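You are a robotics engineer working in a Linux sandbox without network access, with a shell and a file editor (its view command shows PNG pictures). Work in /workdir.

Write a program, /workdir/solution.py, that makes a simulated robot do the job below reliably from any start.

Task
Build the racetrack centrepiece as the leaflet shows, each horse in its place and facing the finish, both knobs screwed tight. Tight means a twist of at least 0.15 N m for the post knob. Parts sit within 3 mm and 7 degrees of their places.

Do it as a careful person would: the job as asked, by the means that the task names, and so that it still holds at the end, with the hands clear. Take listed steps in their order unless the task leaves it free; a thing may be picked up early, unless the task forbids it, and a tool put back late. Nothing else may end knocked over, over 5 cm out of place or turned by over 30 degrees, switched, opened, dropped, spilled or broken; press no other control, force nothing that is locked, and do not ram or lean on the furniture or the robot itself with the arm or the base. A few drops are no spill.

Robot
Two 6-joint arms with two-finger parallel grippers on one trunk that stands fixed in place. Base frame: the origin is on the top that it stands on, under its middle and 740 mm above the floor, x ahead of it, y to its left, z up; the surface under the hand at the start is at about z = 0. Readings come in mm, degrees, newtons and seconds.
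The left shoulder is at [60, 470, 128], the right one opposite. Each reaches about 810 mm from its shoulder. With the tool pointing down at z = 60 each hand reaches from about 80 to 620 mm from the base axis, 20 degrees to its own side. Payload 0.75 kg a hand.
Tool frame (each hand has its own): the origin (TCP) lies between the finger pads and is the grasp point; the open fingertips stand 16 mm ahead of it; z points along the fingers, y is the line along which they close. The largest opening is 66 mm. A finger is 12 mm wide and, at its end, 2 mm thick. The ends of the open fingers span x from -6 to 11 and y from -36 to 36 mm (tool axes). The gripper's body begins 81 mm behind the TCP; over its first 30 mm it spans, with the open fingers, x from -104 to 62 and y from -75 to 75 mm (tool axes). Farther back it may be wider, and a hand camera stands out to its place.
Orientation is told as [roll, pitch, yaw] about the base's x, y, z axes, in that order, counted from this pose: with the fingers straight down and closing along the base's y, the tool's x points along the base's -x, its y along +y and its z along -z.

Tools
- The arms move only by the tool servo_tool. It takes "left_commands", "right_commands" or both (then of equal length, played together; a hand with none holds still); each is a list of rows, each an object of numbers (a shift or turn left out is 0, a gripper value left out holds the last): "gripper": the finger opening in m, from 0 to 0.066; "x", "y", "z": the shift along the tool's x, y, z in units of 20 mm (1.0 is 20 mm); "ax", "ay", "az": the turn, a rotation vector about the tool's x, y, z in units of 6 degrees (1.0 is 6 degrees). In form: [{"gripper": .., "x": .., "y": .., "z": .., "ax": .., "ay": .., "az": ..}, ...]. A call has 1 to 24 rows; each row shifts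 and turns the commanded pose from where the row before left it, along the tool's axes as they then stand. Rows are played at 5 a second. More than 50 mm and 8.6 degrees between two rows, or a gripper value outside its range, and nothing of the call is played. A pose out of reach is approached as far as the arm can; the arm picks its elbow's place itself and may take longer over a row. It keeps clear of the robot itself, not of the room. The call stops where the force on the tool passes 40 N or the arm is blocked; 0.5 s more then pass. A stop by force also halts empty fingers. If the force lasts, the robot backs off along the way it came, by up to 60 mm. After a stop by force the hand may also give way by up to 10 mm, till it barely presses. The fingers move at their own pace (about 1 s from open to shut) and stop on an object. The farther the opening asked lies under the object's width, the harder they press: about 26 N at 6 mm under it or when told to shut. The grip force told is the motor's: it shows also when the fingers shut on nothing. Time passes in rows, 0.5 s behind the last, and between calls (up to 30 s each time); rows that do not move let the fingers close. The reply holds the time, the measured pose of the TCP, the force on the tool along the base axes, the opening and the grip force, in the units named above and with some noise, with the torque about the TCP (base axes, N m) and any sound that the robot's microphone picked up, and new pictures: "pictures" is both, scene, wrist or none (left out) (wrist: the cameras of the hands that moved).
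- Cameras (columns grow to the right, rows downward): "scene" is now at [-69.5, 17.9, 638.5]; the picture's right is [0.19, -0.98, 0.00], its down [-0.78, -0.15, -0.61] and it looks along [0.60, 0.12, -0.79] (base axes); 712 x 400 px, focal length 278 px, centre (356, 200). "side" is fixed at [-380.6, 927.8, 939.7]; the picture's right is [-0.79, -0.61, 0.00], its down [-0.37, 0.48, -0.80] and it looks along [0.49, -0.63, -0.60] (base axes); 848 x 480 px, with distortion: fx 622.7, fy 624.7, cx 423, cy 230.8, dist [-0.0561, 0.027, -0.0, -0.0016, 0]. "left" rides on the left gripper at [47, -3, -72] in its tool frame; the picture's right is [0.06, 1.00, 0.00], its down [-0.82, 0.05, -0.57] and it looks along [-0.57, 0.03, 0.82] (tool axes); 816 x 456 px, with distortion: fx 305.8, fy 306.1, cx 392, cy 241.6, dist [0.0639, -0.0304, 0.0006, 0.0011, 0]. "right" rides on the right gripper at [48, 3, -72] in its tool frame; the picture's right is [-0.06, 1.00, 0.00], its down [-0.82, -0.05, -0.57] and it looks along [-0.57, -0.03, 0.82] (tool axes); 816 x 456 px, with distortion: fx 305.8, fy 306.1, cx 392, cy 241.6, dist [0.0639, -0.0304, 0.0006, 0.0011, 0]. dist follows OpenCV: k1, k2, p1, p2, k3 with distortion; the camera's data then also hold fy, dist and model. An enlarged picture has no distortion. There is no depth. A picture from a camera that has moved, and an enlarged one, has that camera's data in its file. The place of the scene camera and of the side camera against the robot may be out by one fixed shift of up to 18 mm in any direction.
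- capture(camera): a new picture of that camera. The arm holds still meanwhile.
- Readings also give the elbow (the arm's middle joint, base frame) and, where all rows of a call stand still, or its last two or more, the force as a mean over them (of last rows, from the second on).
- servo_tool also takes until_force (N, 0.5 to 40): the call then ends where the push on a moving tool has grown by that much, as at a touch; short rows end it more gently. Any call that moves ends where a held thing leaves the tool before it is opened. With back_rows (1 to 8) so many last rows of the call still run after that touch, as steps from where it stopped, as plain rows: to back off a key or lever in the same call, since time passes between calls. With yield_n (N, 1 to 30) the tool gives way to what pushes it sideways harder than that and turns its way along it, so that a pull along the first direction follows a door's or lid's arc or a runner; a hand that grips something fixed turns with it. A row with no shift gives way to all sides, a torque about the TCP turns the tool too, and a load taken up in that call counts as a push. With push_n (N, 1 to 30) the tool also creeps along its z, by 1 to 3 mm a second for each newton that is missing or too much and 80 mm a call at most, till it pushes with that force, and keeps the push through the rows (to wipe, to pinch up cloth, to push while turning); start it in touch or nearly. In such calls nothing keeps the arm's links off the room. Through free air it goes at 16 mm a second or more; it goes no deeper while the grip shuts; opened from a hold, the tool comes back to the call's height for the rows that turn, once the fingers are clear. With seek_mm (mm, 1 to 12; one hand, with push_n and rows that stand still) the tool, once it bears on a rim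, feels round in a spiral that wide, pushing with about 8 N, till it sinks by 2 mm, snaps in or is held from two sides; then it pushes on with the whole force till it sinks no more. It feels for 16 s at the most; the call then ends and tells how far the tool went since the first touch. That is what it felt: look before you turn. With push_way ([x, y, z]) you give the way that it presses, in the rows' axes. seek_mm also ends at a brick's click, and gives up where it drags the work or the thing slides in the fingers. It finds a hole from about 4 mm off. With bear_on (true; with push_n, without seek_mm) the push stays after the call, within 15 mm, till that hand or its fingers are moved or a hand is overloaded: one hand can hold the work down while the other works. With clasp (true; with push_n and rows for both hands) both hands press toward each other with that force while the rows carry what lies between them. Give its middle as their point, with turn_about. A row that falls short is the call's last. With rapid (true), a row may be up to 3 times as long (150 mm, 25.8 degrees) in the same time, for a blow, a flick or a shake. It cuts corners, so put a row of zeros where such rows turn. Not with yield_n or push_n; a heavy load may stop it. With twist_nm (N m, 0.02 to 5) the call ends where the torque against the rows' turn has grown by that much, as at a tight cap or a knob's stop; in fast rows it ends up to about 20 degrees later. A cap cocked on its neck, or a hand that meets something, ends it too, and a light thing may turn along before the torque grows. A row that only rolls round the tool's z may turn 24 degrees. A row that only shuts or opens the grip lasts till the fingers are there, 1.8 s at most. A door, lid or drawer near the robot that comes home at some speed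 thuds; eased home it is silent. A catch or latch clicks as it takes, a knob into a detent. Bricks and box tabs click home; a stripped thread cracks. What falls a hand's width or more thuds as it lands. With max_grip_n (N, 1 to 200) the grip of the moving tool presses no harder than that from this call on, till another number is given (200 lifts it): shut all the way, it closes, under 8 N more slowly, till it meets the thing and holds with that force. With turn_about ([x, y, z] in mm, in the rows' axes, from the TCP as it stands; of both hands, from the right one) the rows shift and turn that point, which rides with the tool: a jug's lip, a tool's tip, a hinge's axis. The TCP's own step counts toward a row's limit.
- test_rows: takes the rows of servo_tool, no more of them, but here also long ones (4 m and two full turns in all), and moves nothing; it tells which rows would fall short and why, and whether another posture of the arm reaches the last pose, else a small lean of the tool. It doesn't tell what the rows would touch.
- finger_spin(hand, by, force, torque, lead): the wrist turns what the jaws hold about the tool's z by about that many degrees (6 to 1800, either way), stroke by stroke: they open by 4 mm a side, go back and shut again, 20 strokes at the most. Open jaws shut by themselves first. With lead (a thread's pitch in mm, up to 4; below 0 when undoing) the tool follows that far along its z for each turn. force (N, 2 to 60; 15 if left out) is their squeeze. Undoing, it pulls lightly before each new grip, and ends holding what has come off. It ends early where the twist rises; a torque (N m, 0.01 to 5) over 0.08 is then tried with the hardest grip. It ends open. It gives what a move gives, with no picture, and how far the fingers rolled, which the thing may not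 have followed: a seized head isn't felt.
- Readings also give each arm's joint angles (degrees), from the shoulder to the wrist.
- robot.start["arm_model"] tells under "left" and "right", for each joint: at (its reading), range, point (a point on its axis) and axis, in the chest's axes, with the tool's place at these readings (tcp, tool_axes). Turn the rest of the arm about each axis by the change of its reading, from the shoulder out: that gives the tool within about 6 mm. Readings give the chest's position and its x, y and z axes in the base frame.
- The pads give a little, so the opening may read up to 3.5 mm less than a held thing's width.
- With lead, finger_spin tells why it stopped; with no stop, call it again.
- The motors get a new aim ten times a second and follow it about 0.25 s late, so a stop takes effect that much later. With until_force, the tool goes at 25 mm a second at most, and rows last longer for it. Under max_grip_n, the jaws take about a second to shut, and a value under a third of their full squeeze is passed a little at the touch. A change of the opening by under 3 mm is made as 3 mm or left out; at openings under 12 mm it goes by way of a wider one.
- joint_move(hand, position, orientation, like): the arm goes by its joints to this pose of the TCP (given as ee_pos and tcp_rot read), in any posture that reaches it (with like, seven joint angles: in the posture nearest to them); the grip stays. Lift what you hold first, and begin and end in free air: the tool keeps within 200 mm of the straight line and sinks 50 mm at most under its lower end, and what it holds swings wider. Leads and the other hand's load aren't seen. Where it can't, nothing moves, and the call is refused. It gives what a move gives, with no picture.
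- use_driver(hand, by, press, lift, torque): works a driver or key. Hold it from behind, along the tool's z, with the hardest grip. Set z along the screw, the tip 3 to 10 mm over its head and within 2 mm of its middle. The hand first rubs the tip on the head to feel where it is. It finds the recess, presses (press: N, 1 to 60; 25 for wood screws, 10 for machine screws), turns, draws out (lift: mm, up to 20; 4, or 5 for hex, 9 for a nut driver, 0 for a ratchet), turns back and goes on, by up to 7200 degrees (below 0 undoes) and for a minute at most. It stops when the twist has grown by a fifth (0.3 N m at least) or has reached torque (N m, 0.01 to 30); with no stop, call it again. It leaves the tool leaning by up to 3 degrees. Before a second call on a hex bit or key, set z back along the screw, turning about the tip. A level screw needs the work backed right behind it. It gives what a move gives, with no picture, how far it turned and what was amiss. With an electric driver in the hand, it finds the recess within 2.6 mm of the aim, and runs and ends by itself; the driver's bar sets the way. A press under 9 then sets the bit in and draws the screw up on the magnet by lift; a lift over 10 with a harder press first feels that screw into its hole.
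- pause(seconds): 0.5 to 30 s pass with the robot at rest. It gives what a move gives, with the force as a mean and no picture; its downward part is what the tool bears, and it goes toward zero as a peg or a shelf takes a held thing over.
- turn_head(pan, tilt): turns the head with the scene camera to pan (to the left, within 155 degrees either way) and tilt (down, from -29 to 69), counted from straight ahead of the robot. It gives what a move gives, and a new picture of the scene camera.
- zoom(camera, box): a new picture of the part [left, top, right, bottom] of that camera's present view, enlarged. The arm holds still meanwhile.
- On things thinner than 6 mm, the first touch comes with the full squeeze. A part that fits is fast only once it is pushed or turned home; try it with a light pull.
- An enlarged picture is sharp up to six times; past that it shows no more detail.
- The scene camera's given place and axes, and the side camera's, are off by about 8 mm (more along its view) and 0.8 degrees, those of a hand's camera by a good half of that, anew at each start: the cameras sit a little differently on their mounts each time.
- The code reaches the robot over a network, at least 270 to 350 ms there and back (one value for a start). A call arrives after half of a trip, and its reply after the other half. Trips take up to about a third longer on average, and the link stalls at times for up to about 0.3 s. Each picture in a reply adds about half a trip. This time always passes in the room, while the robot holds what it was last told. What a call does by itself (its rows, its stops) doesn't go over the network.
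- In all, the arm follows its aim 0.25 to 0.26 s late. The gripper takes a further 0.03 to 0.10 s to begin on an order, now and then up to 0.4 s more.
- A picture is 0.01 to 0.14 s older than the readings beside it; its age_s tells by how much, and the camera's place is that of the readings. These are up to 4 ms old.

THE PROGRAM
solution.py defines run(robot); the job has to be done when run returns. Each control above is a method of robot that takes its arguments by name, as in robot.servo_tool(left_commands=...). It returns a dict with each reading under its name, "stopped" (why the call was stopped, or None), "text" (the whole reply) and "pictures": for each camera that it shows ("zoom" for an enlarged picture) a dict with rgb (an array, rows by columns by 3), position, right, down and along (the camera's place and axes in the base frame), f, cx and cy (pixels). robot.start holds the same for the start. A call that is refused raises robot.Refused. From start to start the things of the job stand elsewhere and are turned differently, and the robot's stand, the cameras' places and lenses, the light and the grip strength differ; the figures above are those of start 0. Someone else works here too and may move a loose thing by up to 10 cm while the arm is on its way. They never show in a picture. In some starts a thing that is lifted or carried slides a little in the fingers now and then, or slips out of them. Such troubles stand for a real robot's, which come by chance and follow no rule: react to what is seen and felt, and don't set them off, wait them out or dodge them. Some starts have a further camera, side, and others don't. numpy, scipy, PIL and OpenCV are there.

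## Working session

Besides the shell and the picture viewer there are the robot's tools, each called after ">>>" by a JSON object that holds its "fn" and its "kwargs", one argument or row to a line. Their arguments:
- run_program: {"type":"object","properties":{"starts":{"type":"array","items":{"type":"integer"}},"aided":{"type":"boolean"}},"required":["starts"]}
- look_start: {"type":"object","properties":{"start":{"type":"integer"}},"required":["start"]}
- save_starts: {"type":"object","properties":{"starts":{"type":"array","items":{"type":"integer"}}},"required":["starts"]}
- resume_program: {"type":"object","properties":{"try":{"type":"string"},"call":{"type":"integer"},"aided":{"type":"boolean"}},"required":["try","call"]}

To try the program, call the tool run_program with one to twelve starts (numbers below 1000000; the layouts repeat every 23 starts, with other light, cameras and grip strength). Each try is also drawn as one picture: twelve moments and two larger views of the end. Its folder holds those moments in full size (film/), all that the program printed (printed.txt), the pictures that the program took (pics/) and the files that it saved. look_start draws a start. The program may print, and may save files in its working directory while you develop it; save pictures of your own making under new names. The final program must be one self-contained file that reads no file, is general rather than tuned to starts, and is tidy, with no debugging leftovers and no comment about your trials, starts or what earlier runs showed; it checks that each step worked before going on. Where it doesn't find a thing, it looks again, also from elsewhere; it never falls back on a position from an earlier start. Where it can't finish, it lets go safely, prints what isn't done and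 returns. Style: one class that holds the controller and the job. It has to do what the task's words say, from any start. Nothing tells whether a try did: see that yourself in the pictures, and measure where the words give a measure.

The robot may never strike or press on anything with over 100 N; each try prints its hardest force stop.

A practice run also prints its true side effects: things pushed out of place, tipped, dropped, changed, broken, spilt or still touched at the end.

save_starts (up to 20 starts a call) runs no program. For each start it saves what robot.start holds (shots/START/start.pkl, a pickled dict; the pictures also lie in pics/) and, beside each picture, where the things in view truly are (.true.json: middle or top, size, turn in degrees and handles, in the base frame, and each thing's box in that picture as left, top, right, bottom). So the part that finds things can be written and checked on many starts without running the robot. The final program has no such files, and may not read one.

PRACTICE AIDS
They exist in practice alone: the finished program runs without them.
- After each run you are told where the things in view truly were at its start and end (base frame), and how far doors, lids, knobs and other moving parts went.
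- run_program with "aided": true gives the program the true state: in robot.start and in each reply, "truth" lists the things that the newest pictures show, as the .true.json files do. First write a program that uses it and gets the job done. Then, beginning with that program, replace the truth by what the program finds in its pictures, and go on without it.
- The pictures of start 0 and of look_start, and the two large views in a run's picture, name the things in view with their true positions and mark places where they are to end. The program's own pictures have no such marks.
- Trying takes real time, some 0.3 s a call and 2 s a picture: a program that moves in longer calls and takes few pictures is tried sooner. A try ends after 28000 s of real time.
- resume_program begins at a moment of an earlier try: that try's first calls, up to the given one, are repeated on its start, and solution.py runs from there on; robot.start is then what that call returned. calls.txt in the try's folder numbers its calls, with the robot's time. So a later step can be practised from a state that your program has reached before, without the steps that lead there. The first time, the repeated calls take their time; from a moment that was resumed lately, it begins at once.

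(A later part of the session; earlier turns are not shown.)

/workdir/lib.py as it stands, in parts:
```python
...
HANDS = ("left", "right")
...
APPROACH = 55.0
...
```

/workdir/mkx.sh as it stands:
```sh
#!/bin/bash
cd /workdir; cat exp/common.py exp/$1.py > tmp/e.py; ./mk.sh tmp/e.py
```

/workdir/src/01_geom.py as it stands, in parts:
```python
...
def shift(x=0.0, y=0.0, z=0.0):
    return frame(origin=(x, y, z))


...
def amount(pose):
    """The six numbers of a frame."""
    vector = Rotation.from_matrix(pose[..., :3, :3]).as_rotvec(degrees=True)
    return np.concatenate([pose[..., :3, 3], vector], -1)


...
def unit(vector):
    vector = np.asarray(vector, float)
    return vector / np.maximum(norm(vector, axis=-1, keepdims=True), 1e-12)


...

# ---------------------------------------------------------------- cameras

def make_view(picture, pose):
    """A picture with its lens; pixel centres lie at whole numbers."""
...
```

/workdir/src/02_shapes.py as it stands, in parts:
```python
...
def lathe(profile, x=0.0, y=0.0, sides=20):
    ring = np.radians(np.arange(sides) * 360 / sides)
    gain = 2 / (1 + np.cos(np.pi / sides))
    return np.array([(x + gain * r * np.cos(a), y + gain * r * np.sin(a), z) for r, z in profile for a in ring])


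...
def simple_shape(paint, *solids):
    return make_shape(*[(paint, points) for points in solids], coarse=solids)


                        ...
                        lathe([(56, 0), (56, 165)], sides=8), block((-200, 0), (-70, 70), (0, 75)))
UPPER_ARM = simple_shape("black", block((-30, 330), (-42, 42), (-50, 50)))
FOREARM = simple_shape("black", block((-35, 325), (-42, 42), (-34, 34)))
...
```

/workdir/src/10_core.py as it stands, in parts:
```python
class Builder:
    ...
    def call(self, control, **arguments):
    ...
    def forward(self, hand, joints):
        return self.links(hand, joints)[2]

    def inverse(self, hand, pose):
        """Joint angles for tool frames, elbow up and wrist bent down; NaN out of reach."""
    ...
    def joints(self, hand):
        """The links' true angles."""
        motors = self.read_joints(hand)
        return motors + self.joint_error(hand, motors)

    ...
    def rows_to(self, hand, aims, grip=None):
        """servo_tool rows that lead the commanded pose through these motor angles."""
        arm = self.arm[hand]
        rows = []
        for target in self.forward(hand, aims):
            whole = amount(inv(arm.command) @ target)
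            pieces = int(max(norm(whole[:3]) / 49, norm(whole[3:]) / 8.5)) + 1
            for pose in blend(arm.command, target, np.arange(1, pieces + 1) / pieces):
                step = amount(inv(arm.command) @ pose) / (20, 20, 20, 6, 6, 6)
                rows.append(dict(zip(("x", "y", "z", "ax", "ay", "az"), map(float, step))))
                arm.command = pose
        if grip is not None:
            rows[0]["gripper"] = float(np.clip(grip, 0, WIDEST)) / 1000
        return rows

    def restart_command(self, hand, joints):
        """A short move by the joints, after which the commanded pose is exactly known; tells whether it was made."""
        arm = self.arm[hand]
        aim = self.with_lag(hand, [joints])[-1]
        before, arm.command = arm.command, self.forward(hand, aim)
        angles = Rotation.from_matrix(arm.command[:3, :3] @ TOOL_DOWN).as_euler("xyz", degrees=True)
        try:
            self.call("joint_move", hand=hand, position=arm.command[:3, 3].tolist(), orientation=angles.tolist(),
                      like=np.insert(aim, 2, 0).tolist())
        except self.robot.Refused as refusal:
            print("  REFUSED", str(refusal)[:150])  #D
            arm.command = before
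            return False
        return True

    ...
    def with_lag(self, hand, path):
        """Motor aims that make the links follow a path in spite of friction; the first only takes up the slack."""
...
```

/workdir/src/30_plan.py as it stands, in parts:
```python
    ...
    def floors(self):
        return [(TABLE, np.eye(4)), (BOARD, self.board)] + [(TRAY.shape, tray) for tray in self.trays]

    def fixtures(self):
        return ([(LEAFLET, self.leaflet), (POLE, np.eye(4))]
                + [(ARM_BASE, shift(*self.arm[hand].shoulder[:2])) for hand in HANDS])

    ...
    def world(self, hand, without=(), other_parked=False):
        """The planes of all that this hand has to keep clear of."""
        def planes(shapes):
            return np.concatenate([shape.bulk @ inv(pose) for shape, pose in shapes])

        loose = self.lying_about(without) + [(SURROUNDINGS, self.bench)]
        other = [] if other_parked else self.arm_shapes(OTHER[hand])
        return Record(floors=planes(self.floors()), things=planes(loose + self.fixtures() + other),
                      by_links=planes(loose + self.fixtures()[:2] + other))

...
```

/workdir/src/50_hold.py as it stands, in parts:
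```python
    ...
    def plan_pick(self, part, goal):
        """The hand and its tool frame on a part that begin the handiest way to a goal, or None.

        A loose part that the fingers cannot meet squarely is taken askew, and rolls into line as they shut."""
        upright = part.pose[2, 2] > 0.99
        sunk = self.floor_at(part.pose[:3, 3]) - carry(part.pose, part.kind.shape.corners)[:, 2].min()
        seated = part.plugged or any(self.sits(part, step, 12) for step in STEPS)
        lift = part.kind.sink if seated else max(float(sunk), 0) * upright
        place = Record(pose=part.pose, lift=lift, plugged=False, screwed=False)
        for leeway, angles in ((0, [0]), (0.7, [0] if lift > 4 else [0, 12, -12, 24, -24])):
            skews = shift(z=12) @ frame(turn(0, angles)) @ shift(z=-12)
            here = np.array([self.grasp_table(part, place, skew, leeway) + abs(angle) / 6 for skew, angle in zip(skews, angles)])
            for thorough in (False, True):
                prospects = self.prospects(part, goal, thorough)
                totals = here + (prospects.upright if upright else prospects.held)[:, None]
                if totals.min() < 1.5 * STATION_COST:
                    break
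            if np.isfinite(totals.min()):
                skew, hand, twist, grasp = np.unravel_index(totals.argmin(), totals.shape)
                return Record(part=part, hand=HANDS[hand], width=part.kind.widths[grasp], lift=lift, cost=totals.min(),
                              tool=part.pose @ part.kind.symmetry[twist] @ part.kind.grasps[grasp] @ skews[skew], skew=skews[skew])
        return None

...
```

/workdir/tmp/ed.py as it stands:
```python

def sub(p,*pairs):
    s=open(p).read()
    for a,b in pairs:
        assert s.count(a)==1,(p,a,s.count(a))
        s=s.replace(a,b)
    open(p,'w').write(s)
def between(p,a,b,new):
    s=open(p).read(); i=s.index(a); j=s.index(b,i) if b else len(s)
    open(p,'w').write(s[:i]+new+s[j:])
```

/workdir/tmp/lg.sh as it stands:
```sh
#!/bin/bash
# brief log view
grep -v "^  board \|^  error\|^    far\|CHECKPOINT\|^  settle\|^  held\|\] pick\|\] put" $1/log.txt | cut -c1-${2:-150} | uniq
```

```bash
cd /workdir && cat > tmp/e1.py <<'EOF'
from ed import *
sub('src/10_core.py',
('''                step = amount(inv(arm.command) @ pose) / (20, 20, 20, 6, 6, 6)
                rows.append(dict(zip(("x", "y", "z", "ax", "ay", "az"), map(float, step))))
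''','''                rows.append(row_between(arm.command, pose))
'''),
('''    def restart_command(self, hand, joints):''','''    def permitted(self, hand, tools):
        """Whether the robot, which keeps its hands off its own body, would take a hand through these tool frames."""
        arm, postures = self.arm[hand], self.inverse(hand, tools)
        if norm((tools[:, :3, 3] - arm.shoulder)[:, :2], axis=1).min() > 280:
            return True
        aims = self.with_lag(hand, np.r_[np.linspace(self.joints(hand), postures[0], 12)[1:], postures[1:]])
        poses = [arm.command, *self.forward(hand, aims)]
        rows = [row_between(*pair) for pair in zip(poses, poses[1:])]
        return "fall short" not in self.call("test_rows", **{hand + "_commands": rows})["text"]

    def restart_command(self, hand, joints):'''))
sub('src/01_geom.py',
('''

# ---------------------------------------------------------------- cameras''','''

def row_between(start, end):
    """The servo_tool row that leads from one frame to another."""
    step = amount(inv(start) @ end) / (20, 20, 20, 6, 6, 6)
    return dict(zip(("x", "y", "z", "ax", "ay", "az"), map(float, step)))


# ---------------------------------------------------------------- cameras'''))
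sub('src/50_hold.py',
('''            if np.isfinite(totals.min()):
                skew, hand, twist, grasp = np.unravel_index(totals.argmin(), totals.shape)
                return Record(part=part, hand=HANDS[hand], width=part.kind.widths[grasp], lift=lift, cost=totals.min(),
                              tool=part.pose @ part.kind.symmetry[twist] @ part.kind.grasps[grasp] @ skews[skew], skew=skews[skew])
''','''            for best in np.argsort(totals, None)[:min(np.isfinite(totals).sum(), 60)]:
                skew, side, twist, grasp = np.unravel_index(best, totals.shape)
                hand, tool = HANDS[side], part.pose @ part.kind.symmetry[twist] @ part.kind.grasps[grasp] @ skews[skew]
                nearer = shift(*(4 - 4 * leeway) * unit((self.arm[hand].shoulder - tool[:3, 3])[:2])) @ tool
                if self.permitted(hand, np.array([nearer @ shift(z=-APPROACH), nearer])):
                    return Record(part=part, hand=hand, tool=tool, width=part.kind.widths[grasp], lift=lift,
                                  cost=totals.flat[best], skew=skews[skew])
'''))
EOF
python3 tmp/e1.py; grep -n "def make_kind" -A42 src/02_shapes.py; sed -n '/^KINDS/,/^TRAY/p' src/02_shapes.py
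```

```text
143:def make_kind(shape, paint, symmetry, sink=PEG, span=0, holds=(), edge_holds=(), rests=()):
144-    """A kind of part, whose frame stands on its seat, into which it sinks by so much at x = +-span.
145-
146-    A hold is (x, z, width, depth of the fingertips); rests are the (axis, angle) turns by which it can lie,
147-    the usual one first."""
148-    coloured = np.concatenate([points for points, coat in zip(shape.solids, shape.coats) if coat == paint])
149-    spots = np.random.default_rng(0).uniform(coloured.min(0), coloured.max(0), (900, 3))
150-    twists = frame(turn(2, np.arange(symmetry) * 360 / symmetry))
151-    grasps, widths = make_grasps(shape, holds, edge_holds, twists)
152-    foot = -shape.corners[:, 2].min()
153-    return Record(shape=shape, paint=paint, symmetry=twists, round=symmetry > 4, sink=sink, foot=foot,
154-                  feet=np.array([(-span, 0, -foot), (span, 0, -foot)]), grasps=grasps, widths=widths, holds=holds,
155-                  core=spots[depth_in(shape, spots)[:, np.array(shape.coats) == paint].min(1) < 0][:120],
156-                  rests=[turn(axis, angle) for axis, angle in rests])
157-
158-
159-UPRIGHT = (0, 0)
160-KINDS = {colour + " horse": make_kind(
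161-    horse_shape(colour), colour, 1, span=17, holds=[(0, 26, 13, 4), (14, 29, 13, 4), (-15, 28, 13, 4)],
162-    edge_holds=[(-2, 18.7, 37, 3), (-2, 18.7, 37, 1.5)], rests=[UPRIGHT, (0, 88.5), (0, -88.5)])
163-    for colour in ("purple", "yellow", "blue", "red")}
164-KINDS["fence"] = make_kind(
165-    make_shape(("white", block((-58, 58), (-5, 5), (24, 34))), ("white", block((-45, 45), (-2.5, 2.5), (10, 15))),
166-               *[("white", block((x - 4.5, x + 4.5), (-4.5, 4.5), (0, 24))) for x in (-45, 45)], peg(-45), peg(45)),
167-    "white", 2, span=45, holds=[(x, 28, 10, 7) for x in (0, -20, 20)],
168-    edge_holds=[(x, 22, 24, 2.4) for x in (0, -25, 25)], rests=[UPRIGHT, (0, 90), (0, 180)])
169-KINDS["bush"] = make_kind(
170-    make_shape(("leaves", lathe([(10.5, 16), (13.2, 20), (14.7, 26), (13.4, 32), (9, 37.4), (1, 40.3)])),
171-               ("white", lathe([(10.8, 0), (12.4, 16)])), peg()),
172-    "leaves", 24, holds=[(0, 25, 29, 6), (0, 6, 23, 4)], rests=[UPRIGHT, (1, 82)])
173-KINDS["podium"] = make_kind(
174-    make_shape(("black", lathe([(19, 0), (19, 20)])), peg()),
175-    "black", 24, holds=[(0, 11, 38, 5)], rests=[UPRIGHT, (1, 32.5), (1, 180), (1, 90)])
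176-KINDS["trophy"] = make_kind(
177-    make_shape(("gold", lathe([(11, 0), (11, 6.5), (3, 10)])), ("gold", lathe([(3, 9), (3, 19)], sides=10)),
178-               ("gold", lathe([(4, 18), (10, 21.7), (12.5, 29.5), (13, 42)]))),
179-    "gold", 24, 6, holds=[(0, 34, 26, 6), (0, 3, 22, 4)], rests=[UPRIGHT, (1, 87), (1, 180)])
180-KINDS["post"] = make_kind(
181-    make_shape(("white", block((-8, 8), (-8, 8), (0, 84))), ("wood", block((-4.8, 4.8), (-4.8, 4.8), (-PEG, 0))),
182-               ("steel", lathe([(3, 84), (3, 118), (1.6, 120)], sides=10))),
183-    "white", 4, span=7, holds=[(0, 62, 16, 4), (0, 46, 16, 4), (0, 22, 16, 4)], rests=[UPRIGHT, (1, 90)])
184-KINDS["banner"] = make_kind(
185-    make_shape(("red", block((-96, 96), (-9, 9), (0, 26)))),
KINDS = {colour + " horse": make_kind(
    horse_shape(colour), colour, 1, span=17, holds=[(0, 26, 13, 4), (14, 29, 13, 4), (-15, 28, 13, 4)],
    edge_holds=[(-2, 18.7, 37, 3), (-2, 18.7, 37, 1.5)], rests=[UPRIGHT, (0, 88.5), (0, -88.5)])
    for colour in ("purple", "yellow", "blue", "red")}
KINDS["fence"] = make_kind(
    make_shape(("white", block((-58, 58), (-5, 5), (24, 34))), ("white", block((-45, 45), (-2.5, 2.5), (10, 15))),
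               *[("white", block((x - 4.5, x + 4.5), (-4.5, 4.5), (0, 24))) for x in (-45, 45)], peg(-45), peg(45)),
    "white", 2, span=45, holds=[(x, 28, 10, 7) for x in (0, -20, 20)],
    edge_holds=[(x, 22, 24, 2.4) for x in (0, -25, 25)], rests=[UPRIGHT, (0, 90), (0, 180)])
KINDS["bush"] = make_kind(
    make_shape(("leaves", lathe([(10.5, 16), (13.2, 20), (14.7, 26), (13.4, 32), (9, 37.4), (1, 40.3)])),
               ("white", lathe([(10.8, 0), (12.4, 16)])), peg()),
    "leaves", 24, holds=[(0, 25, 29, 6), (0, 6, 23, 4)], rests=[UPRIGHT, (1, 82)])
KINDS["podium"] = make_kind(
    make_shape(("black", lathe([(19, 0), (19, 20)])), peg()),
    "black", 24, holds=[(0, 11, 38, 5)], rests=[UPRIGHT, (1, 32.5), (1, 180), (1, 90)])
KINDS["trophy"] = make_kind(
    make_shape(("gold", lathe([(11, 0), (11, 6.5), (3, 10)])), ("gold", lathe([(3, 9), (3, 19)], sides=10)),
               ("gold", lathe([(4, 18), (10, 21.7), (12.5, 29.5), (13, 42)]))),
    "gold", 24, 6, holds=[(0, 34, 26, 6), (0, 3, 22, 4)], rests=[UPRIGHT, (1, 87), (1, 180)])
KINDS["post"] = make_kind(
    make_shape(("white", block((-8, 8), (-8, 8), (0, 84))), ("wood", block((-4.8, 4.8), (-4.8, 4.8), (-PEG, 0))),
               ("steel", lathe([(3, 84), (3, 118), (1.6, 120)], sides=10))),
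    "white", 4, span=7, holds=[(0, 62, 16, 4), (0, 46, 16, 4), (0, 22, 16, 4)], rests=[UPRIGHT, (1, 90)])
KINDS["banner"] = make_kind(
    make_shape(("red", block((-96, 96), (-9, 9), (0, 26)))),
    "red", 2, 36, span=85, holds=[(x, 13, 18, 5) for x in (0, -30, 30)],
    edge_holds=[(x, 13, 26, 4) for x in (0, -45, 45)], rests=[UPRIGHT, (0, 90)])
KINDS["knob"] = make_kind(
    make_shape(("gold", lathe([(8, 11), (12, 13.5), (12.6, 24), (9, 29), (3, 31)])), ("gold", lathe([(8, 0), (8, 12)]))),
    "gold", 24, 10, holds=[(0, 20, 25, 6), (0, 3.5, 16, 4)],
    rests=[(1, 93), UPRIGHT, (1, 73), (1, 126), (1, 162), (1, 180)])


def swap_costs(kind, giver, width):
    """How awkward it is to take a part from fingers at the frame giver, for each of its twists and grasps."""
    takers = inv(giver) @ kind.symmetry[:, None] @ kind.grasps
    angle = angle_between(takers[..., :3, 2], (0, 0, 1))
    cost = np.where((angle > 58) & (angle < 142), ((angle - 90) / 45) ** 2, np.inf)
    room = np.full(cost.shape, 9.0)
    for grip, (giver_slack, taker_slack) in product(np.unique(kind.widths), ((0, HANDOVER_SLACK), (HANDOVER_SLACK, 0))):
        pair = fingers(round(width + giver_slack)), fingers(round(grip + taker_slack))
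        for back in (0, 20):
            poses = shift(z=back * (giver_slack > 0)) @ takers @ shift(z=-back * (taker_slack > 0))
            for one, other, relation in ((*pair, poses), (*pair[::-1], inv(poses))):
                live = np.isfinite(cost) & (kind.widths == grip) & (room > 2.5)
                solids = np.r_[one.bulk, PALM_SHAPE.bulk]
                room[live] = np.minimum(room[live], gaps(solids, relation[live], other.skins + PALM_SKIN, 9.0))
    return np.where(room > 2.5, cost + ((9 - room) / 3.5) ** 2, np.inf)


@cache
def swap_table(name):
    """The cost of handing a part over from each of its grasps to each other one."""
    kind = KINDS[name]
    coarse = Record(**{**vars(kind), "symmetry": kind.symmetry[::3 if kind.round else 1]})
    return np.array([swap_costs(coarse, grasp, width).min(0) for grasp, width in zip(kind.grasps, kind.widths)])


# The leaflet's steps: each part with its place in the board's frame.
STEPS = [
    ("purple horse", (-255, 18, 0), 0), ("yellow horse", (-185, -52, 0), 0), ("blue horse", (-160, 53, 0), 0),
    ("red horse", (-65, -17, 0), 0), ("fence", (-103, 85, 0), 0), ("fence", (-103, -85, 0), 0),
    ("fence", (-238, 85, 0), 0), ("fence", (-238, -85, 0), 0), ("bush", (-230, 126, 0), 0), ("bush", (-70, 126, 0), 0),
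    ("podium", (-150, 126, 0), 0), ("trophy", (-150, 126, 14), 0), ("post", (0, 85, 0), 0), ("post", (0, -85, 0), 0),
    ("banner", (0, 0, 84), 90), ("knob", (0, 85, 110), 0), ("knob", (0, -85, 110), 0)]
# Where the kit packs its white parts, in their tray's frame.
SLOTS = {"fence": [(30, y) for y in (-78, -28, 22, 72)], "post": [(-70, -53), (-70, 27)]}

BOARD = make_shape(("wood", block(BOARD_X, BOARD_Y, (-BOARD_HEIGHT, 0))))
GRASS = make_shape(*[("grass", block(BOARD_X, ys, (-0.1, 0))) for ys in ((BOARD_Y[0], -TRACK_Y), (TRACK_Y, BOARD_Y[1]))])
MOUTHS = make_shape(*[("dark", block((x - 5, x + 5), (y - 5, y + 5), (-0.1, 0)) if x == 0 else
                       lathe([(3.15, -0.1), (3.15, 0)], x, y, 10)) for x, y, _ in HOLES])
STUD = make_shape(("steel", lathe([(3, 0.5), (3, 8), (1.6, 10)], sides=10)))
TRAY = make_kind(make_shape(("tray", block((-100, 100), (-100, 100), (-TRAY_HEIGHT, 0)))), "tray", 4, rests=[UPRIGHT])
```

```bash
cd /workdir && cat > tmp/e1.py <<'EOF'
from ed import *
sub('src/02_shapes.py',('''UPPER_ARM = ''','''KEEP_OUT = simple_shape("black", lathe([(100, 0), (100, 72)], sides=8))
UPPER_ARM = '''))
sub('src/30_plan.py',('''        return Record(floors=planes(self.floors()), things=planes(loose + self.fixtures() + other),
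''','''        own_base = [(KEEP_OUT, shift(*self.arm[hand].shoulder[:2]))]
        return Record(floors=planes(self.floors()), things=planes(loose + self.fixtures() + other + own_base),
'''))
EOF
python3 tmp/e1.py; sed -n 1,58p src/02_shapes.py; ./mkx.sh e9; cat tmp/t23.py; ls runs/023_start31/v | sed -n 18,40p | tr '\n' ' '
```

```text
# ---------------------------------------------------------------- shapes, as unions of convex solids

def block(xs, ys, zs):
    return np.array([(x, y, z) for x in xs for y in ys for z in zs], float)


def plate(profile, half):
    return np.array([(x, y, z) for x, z in profile for y in (-half, half)], float)


def lathe(profile, x=0.0, y=0.0, sides=20):
    ring = np.radians(np.arange(sides) * 360 / sides)
    gain = 2 / (1 + np.cos(np.pi / sides))
    return np.array([(x + gain * r * np.cos(a), y + gain * r * np.sin(a), z) for r, z in profile for a in ring])


def peg(x=0.0):
    return "wood", lathe([(3, 0), (3, 1.3 - PEG), (1.7, -PEG)], x, sides=10)


def faces(points):
    """The outward planes of a convex solid."""
    planes = ConvexHull(points).equations
    return planes[np.sort(np.unique(planes.round(3) + 0.0, axis=0, return_index=True)[1])]


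def bulk(points):
    """The planes of a simple solid, filled up to a common count, for collision checks."""
    planes = faces(points)
    return planes[np.arange(10) % len(planes)]


def make_shape(*solids, coarse=None):
    """A shape from (paint, corners) pairs; coarse gives simple solids round it in place of its bounding box."""
    edges, sides, paints = [], [], []
    for paint, points in solids:
        hull = ConvexHull(points)
        for facet, neighbours in enumerate(hull.neighbors):
            for corner, other in enumerate(neighbours):
                if facet < other and hull.equations[facet, :3] @ hull.equations[other, :3] < 0.99999:
                    edges.append(points[np.delete(hull.simplices[facet], corner)])
                    sides.append(hull.equations[[facet, other]])
                    paints.append(paint)
    planes = [faces(points) for _, points in solids]
    corners = np.concatenate([points for _, points in solids])
    low, high = corners.min(0), corners.max(0)
    return Record(
        solids=[points for _, points in solids], coats=[paint for paint, _ in solids],
        corners=corners, middle=(low + high) / 2, radius=norm(high - low) / 2,
        edges=np.array(edges), sides=np.array(sides), paints=np.array(paints),
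        planes=np.concatenate(planes), starts=np.cumsum([0] + [len(p) for p in planes[:-1]]),
        bulk=np.array([bulk(points) for points in coarse or [block(*zip(low, high))]]))


def depth_in(shape, points):
    """For each point and each of a shape's solids, about how far the point lies outside; below 0 inside."""
    return np.maximum.reduceat(points @ shape.planes[:, :3].T + shape.planes[:, 3], shape.starts, 1)

import sys,glob; sys.path.insert(0,'tmp')
from ov import *
ims=[];name=sys.argv[1]
for a in sys.argv[2:]:
    run,n=a.split(':'); f=glob.glob(f'runs/{run}/v/{int(n):04d}_*.pkl')[0]
    b,v=loadv(f); H,W=v.rgb.shape[:2]
    for h,a in b.arm.items():
        if a.held: a.held.part.pose=b.tool(h)@a.held.in_hand
    p=min([p for p in b.parts if name in p.name and p.pose is not None],key=lambda p:angle_between(p.pose[:3,3]-v.pose[:3,3],sight(v,[W/2,H/2])[0]))
    fit=fit_shape(p.kind.shape,p.pose,[(v,b.screens(v,[p]))],(3,3,2,1,1,0),passes=4)
    im=draw(v,[(p.kind.shape,fit.pose,(255,0,255))],b.screens(v,[p]),size=(480,300),count=70); print(f,round(fit.score,2))
    ims.append(im)
mont(ims,'tmp/a.png',min(4,len(ims)))
0076_zscene.pkl 0079_left.pkl 0080_zscene.pkl 0081_zright.pkl 0084_left.pkl 0085_zscene.pkl 0086_zright.pkl 0088_left.pkl 0089_zscene.pkl 0090_zright.pkl 0093_left.pkl 0094_zscene.pkl 0095_zright.pkl 0100_right.pkl 0104_right.pkl 0105_zscene.pkl 0108_right.pkl 0109_zscene.pkl 0110_zleft.pkl 0113_right.pkl 0114_zscene.pkl 0115_zleft.pkl 0117_right.pkl 
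```

>>> {"fn": "run_program", "kwargs": {
  "starts": [23,25,27,30,31,32],
  "aided": true
}}

```text
start 23: the program ran to its end; ended at 2794 s after 1746 calls; force stops 0; side effects: none; picture: runs/025_start23/film.png
truly, at the start (base frame, mm): track fence middle [202.0, 368.0, 30.0], turned -93.0 degrees; track fence middle [252.0, 365.0, 30.0], turned -93.0 degrees; track fence middle [302.0, 362.0, 30.0], turned -93.0 degrees; track fence middle [352.0, 359.0, 30.0], turned -93.0 degrees; red racehorse middle [397.0, -226.0, 38.0], turned -96.0 degrees; blue racehorse middle [298.0, -215.0, 38.0], turned -96.0 degrees; yellow racehorse middle [447.0, -232.0, 38.0], turned -96.0 degrees; purple racehorse middle [348.0, -221.0, 38.0], turned -96.0 degrees; finish post middle [233.0, 467.0, 73.0], turned -93.0 degrees; finish post middle [313.0, 462.0, 73.0], turned -93.0 degrees; finish banner middle [566.0, -274.0, 13.0], turned 85.0 degrees; rose bush middle [253.0, -305.0, 26.0], turned -115.0 degrees; rose bush middle [200.0, -360.0, 26.0], turned -3.0 degrees; podium middle [151.0, -272.0, 16.0], turned -160.0 degrees; gold trophy middle [654.0, 333.0, 21.0], turned 103.0 degrees; post knob middle [506.0, 542.0, 12.0], turned 87.0 degrees
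truly, at the end (base frame, mm): track fence middle [260.0, 42.0, 32.0], turned -95.0 degrees; track fence middle [440.0, 164.0, 32.0], turned -95.0 degrees; track fence middle [271.0, 176.0, 32.0], turned 86.0 degrees; track fence middle [429.0, 29.0, 32.0], turned -94.0 degrees; red racehorse middle [325.0, -1.0, 40.0], turned -95.0 degrees; blue racehorse middle [402.0, 88.0, 40.0], turned -95.0 degrees; yellow racehorse middle [299.0, 122.0, 40.0], turned -95.0 degrees; purple racehorse middle [375.0, 186.0, 40.0], turned -95.0 degrees; finish post middle [233.0, 467.0, 73.0], turned -93.0 degrees; finish post middle [313.0, 462.0, 73.0], turned -93.0 degrees; finish banner middle [566.0, -274.0, 13.0], turned 85.0 degrees; rose bush middle [468.0, -7.0, 35.0], turned -94.0 degrees; rose bush middle [480.0, 152.0, 35.0], turned 70.0 degrees; podium middle [474.0, 73.0, 25.0], turned -106.0 degrees; gold trophy middle [654.0, 333.0, 21.0], turned 103.0 degrees; post knob middle [506.0, 542.0, 12.0], turned 87.0 degrees
left ['trophy', 'post', 'post', 'banner', 'knob', 'knob'] t 2792.2

start 25: the program ran to its end; ended at 1563 s after 1056 calls; force stops 0; side effects: none; picture: runs/025_start25/film.png
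truly, at the start (base frame, mm): track fence middle [232.0, 270.0, 30.0], turned -92.0 degrees; track fence middle [282.0, 268.0, 30.0], turned -92.0 degrees; track fence middle [332.0, 267.0, 30.0], turned -92.0 degrees; track fence middle [382.0, 265.0, 30.0], turned -92.0 degrees; red racehorse middle [384.0, -281.0, 38.0], turned -96.0 degrees; blue racehorse middle [285.0, -271.0, 38.0], turned -96.0 degrees; yellow racehorse middle [434.0, -286.0, 38.0], turned -96.0 degrees; purple racehorse middle [335.0, -276.0, 38.0], turned -96.0 degrees; finish post middle [260.0, 369.0, 73.0], turned -92.0 degrees; finish post middle [340.0, 367.0, 73.0], turned -92.0 degrees; finish banner middle [573.0, -340.0, 13.0], turned 62.0 degrees; rose bush middle [122.0, -220.0, 26.0], turned 47.0 degrees; rose bush middle [414.0, -501.0, 26.0], turned 170.0 degrees; podium middle [46.0, -282.0, 16.0], turned -98.0 degrees; gold trophy middle [358.0, 455.0, 21.0], turned 6.0 degrees; post knob middle [467.0, 342.0, 12.0], turned 91.0 degrees
truly, at the end (base frame, mm): track fence middle [406.0, -35.0, 32.0], turned 94.0 degrees; track fence middle [236.0, -47.0, 32.0], turned -86.0 degrees; track fence middle [396.0, 100.0, 32.0], turned -86.0 degrees; track fence middle [227.0, 87.0, 32.0], turned -86.0 degrees; red racehorse middle [307.0, -80.0, 40.0], turned -86.0 degrees; blue racehorse middle [370.0, 20.0, 40.0], turned -86.0 degrees; yellow racehorse middle [263.0, 37.0, 40.0], turned -86.0 degrees; purple racehorse middle [328.0, 112.0, 40.0], turned -86.0 degrees; finish post middle [412.0, -138.0, 77.0], turned 90.0 degrees; finish post middle [243.0, -150.0, 75.0], turned 180.0 degrees; finish banner middle [328.0, -144.0, 119.0], turned 5.0 degrees; rose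 bush middle [438.0, 95.0, 35.0], turned 52.0 degrees; rose bush middle [449.0, -65.0, 35.0], turned -127.0 degrees; podium middle [443.0, 15.0, 25.0], turned -27.0 degrees; gold trophy middle [442.0, 14.0, 55.0], turned 8.0 degrees; post knob middle [242.0, -150.0, 147.0], turned 161.0 degrees
left [] t 1560.8

start 27: the program ran to its end; ended at 1441 s after 970 calls; force stops 0; side effects: none; picture: runs/025_start27/film.png
truly, at the start (base frame, mm): track fence middle [230.0, 304.0, 30.0], turned -89.0 degrees; track fence middle [280.0, 305.0, 30.0], turned -89.0 degrees; track fence middle [330.0, 306.0, 30.0], turned -89.0 degrees; track fence middle [380.0, 306.0, 30.0], turned -89.0 degrees; red racehorse middle [352.0, -278.0, 38.0], turned -89.0 degrees; blue racehorse middle [252.0, -280.0, 38.0], turned -89.0 degrees; yellow racehorse middle [402.0, -276.0, 38.0], turned -89.0 degrees; purple racehorse middle [302.0, -279.0, 38.0], turned -89.0 degrees; finish post middle [253.0, 405.0, 73.0], turned -89.0 degrees; finish post middle [333.0, 406.0, 73.0], turned -89.0 degrees; finish banner middle [536.0, -310.0, 13.0], turned 146.0 degrees; rose bush middle [180.0, -353.0, 26.0], turned 95.0 degrees; rose bush middle [542.0, -440.0, 26.0], turned 20.0 degrees; podium middle [312.0, -499.0, 16.0], turned 77.0 degrees; gold trophy middle [550.0, 304.0, 21.0], turned 4.0 degrees; post knob middle [469.0, 279.0, 12.0], turned -57.0 degrees
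truly, at the end (base frame, mm): track fence middle [412.0, -19.0, 32.0], turned -89.0 degrees; track fence middle [242.0, -22.0, 32.0], turned -89.0 degrees; track fence middle [409.0, 116.0, 32.0], turned -89.0 degrees; track fence middle [239.0, 112.0, 32.0], turned -89.0 degrees; red racehorse middle [310.0, -59.0, 40.0], turned -89.0 degrees; blue racehorse middle [379.0, 37.0, 40.0], turned -89.0 degrees; yellow racehorse middle [273.0, 61.0, 40.0], turned -89.0 degrees; purple racehorse middle [342.0, 131.0, 40.0], turned -89.0 degrees; finish post middle [414.0, -122.0, 75.0], turned 88.0 degrees; finish post middle [244.0, -125.0, 75.0], turned -93.0 degrees; finish banner middle [329.0, -123.0, 118.0], turned -178.0 degrees; rose bush middle [453.0, -52.0, 35.0], turned 65.0 degrees; rose bush middle [450.0, 109.0, 35.0], turned 150.0 degrees; podium middle [452.0, 29.0, 25.0], turned -75.0 degrees; gold trophy middle [452.0, 30.0, 55.0], turned -25.0 degrees; post knob middle [244.0, -125.0, 147.0], turned 14.0 degrees
left [] t 1438.6

start 30: the program ran to its end; ended at 1418 s after 975 calls; force stops 0; side effects: none; picture: runs/025_start30/film.png
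truly, at the start (base frame, mm): track fence middle [265.0, 292.0, 30.0], turned -93.0 degrees; track fence middle [315.0, 290.0, 30.0], turned -93.0 degrees; track fence middle [365.0, 288.0, 30.0], turned -93.0 degrees; track fence middle [415.0, 285.0, 30.0], turned -93.0 degrees; red racehorse middle [363.0, -270.0, 38.0], turned -91.0 degrees; blue racehorse middle [264.0, -268.0, 38.0], turned -91.0 degrees; yellow racehorse middle [413.0, -271.0, 38.0], turned -91.0 degrees; purple racehorse middle [313.0, -269.0, 38.0], turned -91.0 degrees; finish post middle [295.0, 391.0, 73.0], turned -93.0 degrees; finish post middle [375.0, 387.0, 73.0], turned -93.0 degrees; finish banner middle [517.0, -337.0, 13.0], turned 111.0 degrees; rose bush middle [35.0, -83.0, 26.0], turned -170.0 degrees; rose bush middle [92.0, -334.0, 26.0], turned 143.0 degrees; podium middle [363.0, -489.0, 16.0], turned 128.0 degrees; gold trophy middle [87.0, 206.0, 21.0], turned -74.0 degrees; post knob middle [548.0, 292.0, 12.0], turned 170.0 degrees
truly, at the end (base frame, mm): track fence middle [398.0, -37.0, 32.0], turned 86.0 degrees; track fence middle [229.0, -24.0, 32.0], turned -94.0 degrees; track fence middle [408.0, 98.0, 32.0], turned -94.0 degrees; track fence middle [239.0, 110.0, 32.0], turned -94.0 degrees; red racehorse middle [294.0, -67.0, 40.0], turned -94.0 degrees; blue racehorse middle [371.0, 23.0, 40.0], turned -94.0 degrees; yellow racehorse middle [268.0, 55.0, 40.0], turned -94.0 degrees; purple racehorse middle [343.0, 120.0, 40.0], turned -94.0 degrees; finish post middle [221.0, -127.0, 75.0], turned 171.0 degrees; finish post middle [391.0, -140.0, 75.0], turned 83.0 degrees; finish banner middle [306.0, -133.0, 118.0], turned 176.0 degrees;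 rose bush middle [436.0, -73.0, 35.0], turned -1.0 degrees; rose bush middle [448.0, 87.0, 35.0], turned -154.0 degrees; podium middle [442.0, 7.0, 25.0], turned -58.0 degrees; gold trophy middle [442.0, 7.0, 55.0], turned -70.0 degrees; post knob middle [391.0, -140.0, 147.0], turned -5.0 degrees
left [] t 1415.5

start 31: the program ran to its end; ended at 1517 s after 1228 calls; force stops 0; side effects: none; picture: runs/025_start31/film.png
truly, at the start (base frame, mm): track fence middle [187.0, 357.0, 30.0], turned -95.0 degrees; track fence middle [237.0, 353.0, 30.0], turned -95.0 degrees; track fence middle [286.0, 349.0, 30.0], turned -95.0 degrees; track fence middle [336.0, 345.0, 30.0], turned -95.0 degrees; red racehorse middle [265.0, -225.0, 38.0], turned -86.0 degrees; blue racehorse middle [165.0, -233.0, 38.0], turned -86.0 degrees; yellow racehorse middle [315.0, -221.0, 38.0], turned -86.0 degrees; purple racehorse middle [215.0, -229.0, 38.0], turned -86.0 degrees; finish post middle [220.0, 454.0, 73.0], turned -95.0 degrees; finish post middle [299.0, 448.0, 73.0], turned -95.0 degrees; finish banner middle [511.0, -332.0, 13.0], turned 6.0 degrees; rose bush middle [548.0, -262.0, 26.0], turned 149.0 degrees; rose bush middle [138.0, -330.0, 26.0], turned 32.0 degrees; podium middle [464.0, -223.0, 16.0], turned -118.0 degrees; gold trophy middle [415.0, 321.0, 21.0], turned -156.0 degrees; post knob middle [203.0, 542.0, 12.0], turned -66.0 degrees
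truly, at the end (base frame, mm): track fence middle [331.0, 31.0, 32.0], turned 92.0 degrees; track fence middle [161.0, 24.0, 32.0], turned -88.0 degrees; track fence middle [325.0, 167.0, 32.0], turned -88.0 degrees; track fence middle [155.0, 159.0, 32.0], turned -88.0 degrees; red racehorse middle [230.0, -11.0, 40.0], turned -87.0 degrees; blue racehorse middle [296.0, 87.0, 40.0], turned -88.0 degrees; yellow racehorse middle [190.0, 108.0, 40.0], turned -87.0 degrees; purple racehorse middle [257.0, 181.0, 40.0], turned -87.0 degrees; finish post middle [335.0, -71.0, 75.0], turned 89.0 degrees; finish post middle [166.0, -78.0, 75.0], turned 178.0 degrees; finish banner middle [250.0, -75.0, 118.0], turned 3.0 degrees; rose bush middle [366.0, 160.0, 35.0], turned -130.0 degrees; rose bush middle [373.0, 1.0, 35.0], turned -121.0 degrees; podium middle [369.0, 80.0, 25.0], turned 139.0 degrees; gold trophy middle [369.0, 80.0, 55.0], turned 133.0 degrees; post knob middle [166.0, -78.0, 147.0], turned 149.0 degrees
left [] t 1514.7

start 32: the program ran to its end; ended at 1467 s after 1071 calls; force stops 0; side effects: none; picture: runs/025_start32/film.png
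truly, at the start (base frame, mm): track fence middle [208.0, 382.0, 30.0], turned -114.0 degrees; track fence middle [254.0, 361.0, 30.0], turned -114.0 degrees; track fence middle [299.0, 340.0, 30.0], turned -114.0 degrees; track fence middle [345.0, 320.0, 30.0], turned -114.0 degrees; red racehorse middle [347.0, -258.0, 38.0], turned -90.0 degrees; blue racehorse middle [247.0, -258.0, 38.0], turned -90.0 degrees; yellow racehorse middle [397.0, -257.0, 38.0], turned -90.0 degrees; purple racehorse middle [297.0, -258.0, 38.0], turned -90.0 degrees; finish post middle [272.0, 462.0, 73.0], turned -114.0 degrees; finish post middle [345.0, 429.0, 73.0], turned -114.0 degrees; finish banner middle [558.0, -333.0, 13.0], turned -18.0 degrees; rose bush middle [285.0, -462.0, 26.0], turned -163.0 degrees; rose bush middle [533.0, -442.0, 26.0], turned -128.0 degrees; podium middle [132.0, -352.0, 16.0], turned -33.0 degrees; gold trophy middle [516.0, 458.0, 21.0], turned 19.0 degrees; post knob middle [454.0, 280.0, 12.0], turned 117.0 degrees
truly, at the end (base frame, mm): track fence middle [240.0, -17.0, 32.0], turned -92.0 degrees; track fence middle [415.0, 112.0, 32.0], turned -92.0 degrees; track fence middle [245.0, 117.0, 32.0], turned 88.0 degrees; track fence middle [410.0, -23.0, 32.0], turned -92.0 degrees; red racehorse middle [307.0, -57.0, 40.0], turned -92.0 degrees; blue racehorse middle [380.0, 35.0, 40.0], turned -92.0 degrees; yellow racehorse middle [276.0, 63.0, 40.0], turned -92.0 degrees; purple racehorse middle [349.0, 131.0, 40.0], turned -92.0 degrees; finish post middle [407.0, -126.0, 75.0], turned -96.0 degrees; finish post middle [237.0, -120.0, 75.0], turned 174.0 degrees; finish banner middle [322.0, -124.0, 118.0], turned -2.0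 degrees; rose bush middle [456.0, 102.0, 35.0], turned -43.0 degrees; rose bush middle [450.0, -57.0, 35.0], turned 50.0 degrees; podium middle [453.0, 23.0, 25.0], turned 118.0 degrees; gold trophy middle [453.0, 23.0, 55.0], turned -12.0 degrees; post knob middle [237.0, -120.0, 147.0], turned 175.0 degrees
left [] t 1465.0
```

```bash
cd /workdir; for r in 25 27 30 31 32; do echo == $r; grep -h "TROUBLE\|NOTE\|STOP\|TIGHTEN\|turned\|REFUSED\|LOCATE\|LAY\|^real" runs/025_start$r/log.txt | cut -c1-130; done; echo == 23;  tmp/lg.sh runs/025_start23 140 | grep -v "stands\|tray" | sed -n '/PICK podium/,$p' | head -70
```

```text
== 25
[577] TROUBLE the knob does not sit
[594] LOCATE knob t 860.5
[654] TIGHTEN right 0.0 150.0 480.0 t 995.3
  turned 1980.0 True
[816] TROUBLE the knob was missed
[824] LAY DOWN right [ 120.41  -71.01   23.95  124.72 -124.72    5.45]
[842] LOCATE knob t 1244.8
[908] TIGHTEN right 0.0 132.0 468.0 t 1378.8
  turned 1975.0 True
real 2939 cpu 164
== 27
[374] TROUBLE the podium is not where it was
[391] LOCATE podium t 583.0
[616] TIGHTEN right 0.0 150.0 486.0 t 952.3
  turned 1987.0 True
[820] TIGHTEN right 0.0 132.0 468.0 t 1245.6
  turned 1984.0 True
real 2717 cpu 134
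== 30
[356] LOCATE bush t 527.1
[626] TIGHTEN right 0.0 150.0 480.0 t 953.3
  turned 1976.0 True
[825] TIGHTEN right 0.0 126.0 462.0 t 1228.8
  turned 1995.0 True
real 2692 cpu 130
== 31
[760] TIGHTEN right 0.0 138.0 468.0 t 966.5
  turned 1973.0 True
[996] LAY DOWN left [ 469.17  450.14   22.76   -0.   -175.      0.  ]
[1014] LOCATE knob t 1214.3
  REFUSED it found no way there; nothing moved
[1077] TIGHTEN right 0.0 114.0 450.0 t 1329.1
  turned 1987.0 True
real 2862 cpu 131
== 32
[342] TROUBLE the bush is not where it was
[359] LOCATE bush t 494.7
[663] TROUBLE the knob does not sit
[680] LOCATE knob t 949.0
[717] TIGHTEN right 0.0 150.0 480.0 t 1020.8
  turned 1979.0 True
[914] TIGHTEN right 0.0 132.0 462.0 t 1279.0
  turned 1989.0 True
real 2788 cpu 150
== 23
[948] PICK podium right slant 0 width 38 skew 0 cost 4.3 at [ 147.69 -272.18    9.84] t 1535.6
  look podium 0.75 1.00 [0.35 0.75 0.76 0.   0.   0.  ]
  search 0.76 [0. 1. 1. 0. 0. 0.] []
  grip 36.7 of 38
[955] MOVE right cost 4.3 [  0. -85.   0.] t 1549.0
  [961] OFF miss 0.55 height 22.84 [ 0.29 -0.47 22.84 -0.55  0.59 -0.12]
  dip [-0.29 -0.69  4.68] [0.2, 1.4, 2.1]
  [966] OFF miss 0.31 height 4.80 [-0.13 -0.23  4.8  -0.27  0.05  0.06]
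  press 11 40.0 [-0.55 -1.8  -8.32] [1.7, 6.3, 4.2]
  [971] OFF miss 3.08 height 0.80 [-1.28 -2.67  0.8  -0.58  0.25 -0.04]
  put 0.71 [(162, 0.71), (73, 0.47), (140, 0.82)] [-1.78 -2.34  0.77  0.05  0.42 -0.  ]
  truth [251.0, -63.0, 25.0] -166.0 0 want [252.5 -62.4  24.7]
[976] PICK podium left slant 8 width 38 skew 0 cost 0.3 at [252.47 -62.42  20.16] t 1573.5
  look podium 0.70 1.00 [-2.33 -2.13 -1.4   0.    0.   -0.  ]
  search 0.79 [-2. -3. -3.  0.  0. -0.] []
  grip 36.1 of 38
[986] MOVE left cost 0.9 goal t 1594.9
  [992] OFF miss 0.69 height 22.19 [-0.07  0.65 22.19 -0.09 -0.17 -0.24]
  dip [0.42 0.04 6.98] [1.4, 0.4, 2.8]
  [997] OFF miss 0.84 height 6.54 [ 0.59 -0.13  6.53 -1.01 -1.01  0.05]
  press 11 40.0 [-0.11  0.04 -8.19] [11.9, -10.3, 6.8]
  [1002] OFF miss 0.88 height 0.00 [ 0.74  0.27  0.    0.55 -0.28 -0.13]
  put 0.72 [(164, 0.65), (101, 0.84), (119, 0.74)] [ 0.32  0.18 -0.58  0.45 -0.29 -0.44]
  truth [474.0, 73.0, 25.0] -106.0 0 want [477.5  66.1  24.7]
[1007] PICK trophy left slant 30 width 26 skew 0 cost 2.0 at [663.84 324.42  -1.62] t 1622.6
  look trophy 0.71 1.00 [-1.42 -3.47 -0.11  0.    0.    0.  ]
  search 0.70 [-1. -3. -0.  0.  0.  0.] [np.float64(0.76)]
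[1010] TROUBLE the trophy is not where it was
[1028] LOCATE trophy t 1641.7
  [1031] lead [664.05 325.13  23.63] 0.68 0.93 [663.19 320.57  20.7 ]
  [1034] lead [663.19 320.57  20.7 ] 0.94 0.96 [666.16 322.19  21.53]
  examined 0.70 [0.59 0.81 0.91 0.  ] [663.14 321.35  -2.07   0.     0.     0.  ]
[1034] PICK trophy left slant 30 width 26 skew 0 cost 2.0 at [663.14 321.35  -2.07] t 1663.4
  look trophy 0.67 1.00 [ 0.11 -0.73  0.18  0.    0.    0.  ]
  search 0.66 [ 0. -1.  0.  0.  0.  0.] [np.float64(0.79)]
[1037] TROUBLE the trophy is not where it was
[1055] LOCATE trophy t 1685.8
  [1058] lead [664.06 325.12  23.62] 0.72 0.92 [662.27 319.91  19.9 ]
  [1061] lead [662.27 319.91  19.9 ] 0.92 0.95 [666.6  321.99  21.72]
  examined 0.72 [0.62 0.82 0.86 0.  ] [665.41 321.38  -2.93   0.     0.     0.  ]
[1061] PICK trophy left slant 30 width 26 skew 0 cost 2.0 at [665.41 321.38  -2.93] t 1707.5
  look trophy 0.69 1.00 [-2.31 -1.14  0.4   0.    0.    0.  ]
  search 0.70 [-2. -1.  1.  0.  0.  0.] [np.float64(0.78)]
[1064] TROUBLE the trophy is not where it was
[1082] LOCATE trophy t 1730.2
  [1085] lead [664.04 325.12  23.63] 0.79 0.93 [664.05 319.17  18.71]
  [1088] lead [664.05 319.17  18.71] 0.93 0.95 [666.33 322.04  21.55]
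  examined 0.71 [0.6  0.81 0.92 0.  ] [662.95 321.18  -1.84   0.     0.     0.  ]
[1088] PICK trophy left slant 30 width 26 skew 0 cost 2.0 at [662.95 321.18  -1.84] t 1751.8
  look trophy 0.66 1.00 [ 0.15 -0.55 -0.12  0.    0.    0.  ]
  search 0.67 [ 0. -1. -0.  0.  0.  0.] [np.float64(0.74)]
[1091] TROUBLE the trophy is not where it was
[1109] LOCATE trophy t 1774.2
  [1112] lead [664.05 325.11  23.63] 0.74 0.94 [663.3  319.83  19.93]
  [1115] lead [663.3  319.83  19.93] 0.91 0.96 [666.1  321.64  21.63]
  examined 0.70 [0.6  0.79 0.93 0.  ] [662.84 320.96  -1.93   0.     0.     0.  ]
[1115] PICK trophy left slant 30 width 26 skew 0 cost 2.0 at [662.84 320.96  -1.93] t 1795.8
  look trophy 0.68 1.00 [ 0.63 -0.41 -0.05  0.    0.    0.  ]
  search 0.69 [ 1. -0. -0.  0.  0.  0.] [np.float64(0.79)]
[1118] TROUBLE the trophy is not where it was
[1136] LOCATE trophy t 1818.4
  [1139] lead [664.05 325.1   23.63] 0.76 0.93 [663.65 319.72  19.35]
  [1142] lead [663.65 319.72  19.35] 0.92 0.95 [666.86 322.42  21.88]
  examined 0.72 [0.64 0.83 0.85 0.  ] [666.33 321.86  -3.25   0.     0.     0.  ]
[1142] PICK trophy left slant 30 width 26 skew 0 cost 2.0 at [666.33 321.86  -3.25] t 1839.8
  look trophy 0.71 1.00 [-3.32 -1.21  0.47  0.    0.    0.  ]
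  search 0.71 [-3. -1.  1.  0.  0.  0.] [np.float64(0.77)]
[1145] TROUBLE the trophy is not where it was
[1163] LOCATE trophy t 1862.0
  [1166] lead [664.05 325.12  23.63] 0.80 0.92 [663.75 319.52  18.47]
```

```bash
cd /workdir && tmp/lg.sh runs/025_start23 130 | sed -n '1,/PICK podium/p' | grep "^\[\|NOTE\|STOP\|REFUSED" | head -60
```

```text
[]
[37] PICK purple horse right slant 45 width 13 skew 0 cost 5.2 at [ 346.42 -225.44   16.55] t 80.7
[44] MOVE right cost 2.4 goal t 118.3
[67] PICK yellow horse right slant 30 width 13 skew 0 cost 1.6 at [ 445.85 -238.59   16.29] t 142.4
[74] MOVE right cost 0.7 goal t 155.5
[94] PICK blue horse right slant 30 width 13 skew 0 cost 2.5 at [ 296.49 -218.88   16.52] t 176.8
[101] MOVE right cost 1.2 goal t 189.1
[128] PICK red horse right slant 4 width 13 skew 0 cost 0.1 at [ 396.18 -232.05   16.52] t 217.0
[135] MOVE right cost 0.1 goal t 229.4
[159] PICK fence left slant 15 width 10 skew 0 cost 1.7 at [360.97 356.16  16.73] t 249.0
[168] MOVE left cost 0.9 goal t 267.1
[191] PICK fence left slant 4 width 10 skew 0 cost 0.2 at [210.87 367.87  16.94] t 288.6
[199] MOVE left cost 0.2 goal t 302.8
[221] PICK fence left slant 4 width 10 skew 0 cost 0.2 at [260.78 364.03  16.86] t 324.1
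[228] MOVE left cost 0.2 goal t 336.6
[254] PICK fence left slant 15 width 10 skew 0 cost 0.9 at [310.88 360.1   16.85] t 365.0
[262] MOVE left cost 0.4 goal t 381.1
[286] PICK bush right slant 0 width 29 skew 0 cost 4.2 at [ 194.12 -360.62   11.84] t 406.6
[295] MOVE right cost 4.2 [  0. -85.   0.] t 424.7
[317] PICK bush left slant 8 width 29 skew 0 cost 0.1 at [261.22 -62.25  20.16] t 450.4
[326] MOVE left cost 0.2 goal t 470.4
[351] PICK bush right slant 15 width 29 skew 0 cost 1.5 at [ 247.93 -306.3    11.85] t 499.7
[360] MOVE right cost 1.1 goal t 516.4
[399] TROUBLE the bush does not sit
[416] LOCATE bush t 569.5
[697] TROUBLE a bush was not found
[714] LOCATE bush t 1136.2
[876] TROUBLE a bush was not found
[893] LOCATE bush t 1444.7
[906] PICK bush right slant 24 width 29 skew 0 cost 1.6 at [476.25  -6.68  20.81] t 1481.4
[913] MOVE right cost 1.2 goal t 1495.9
[948] PICK podium right slant 0 width 38 skew 0 cost 4.3 at [ 147.69 -272.18    9.84] t 1535.6
```

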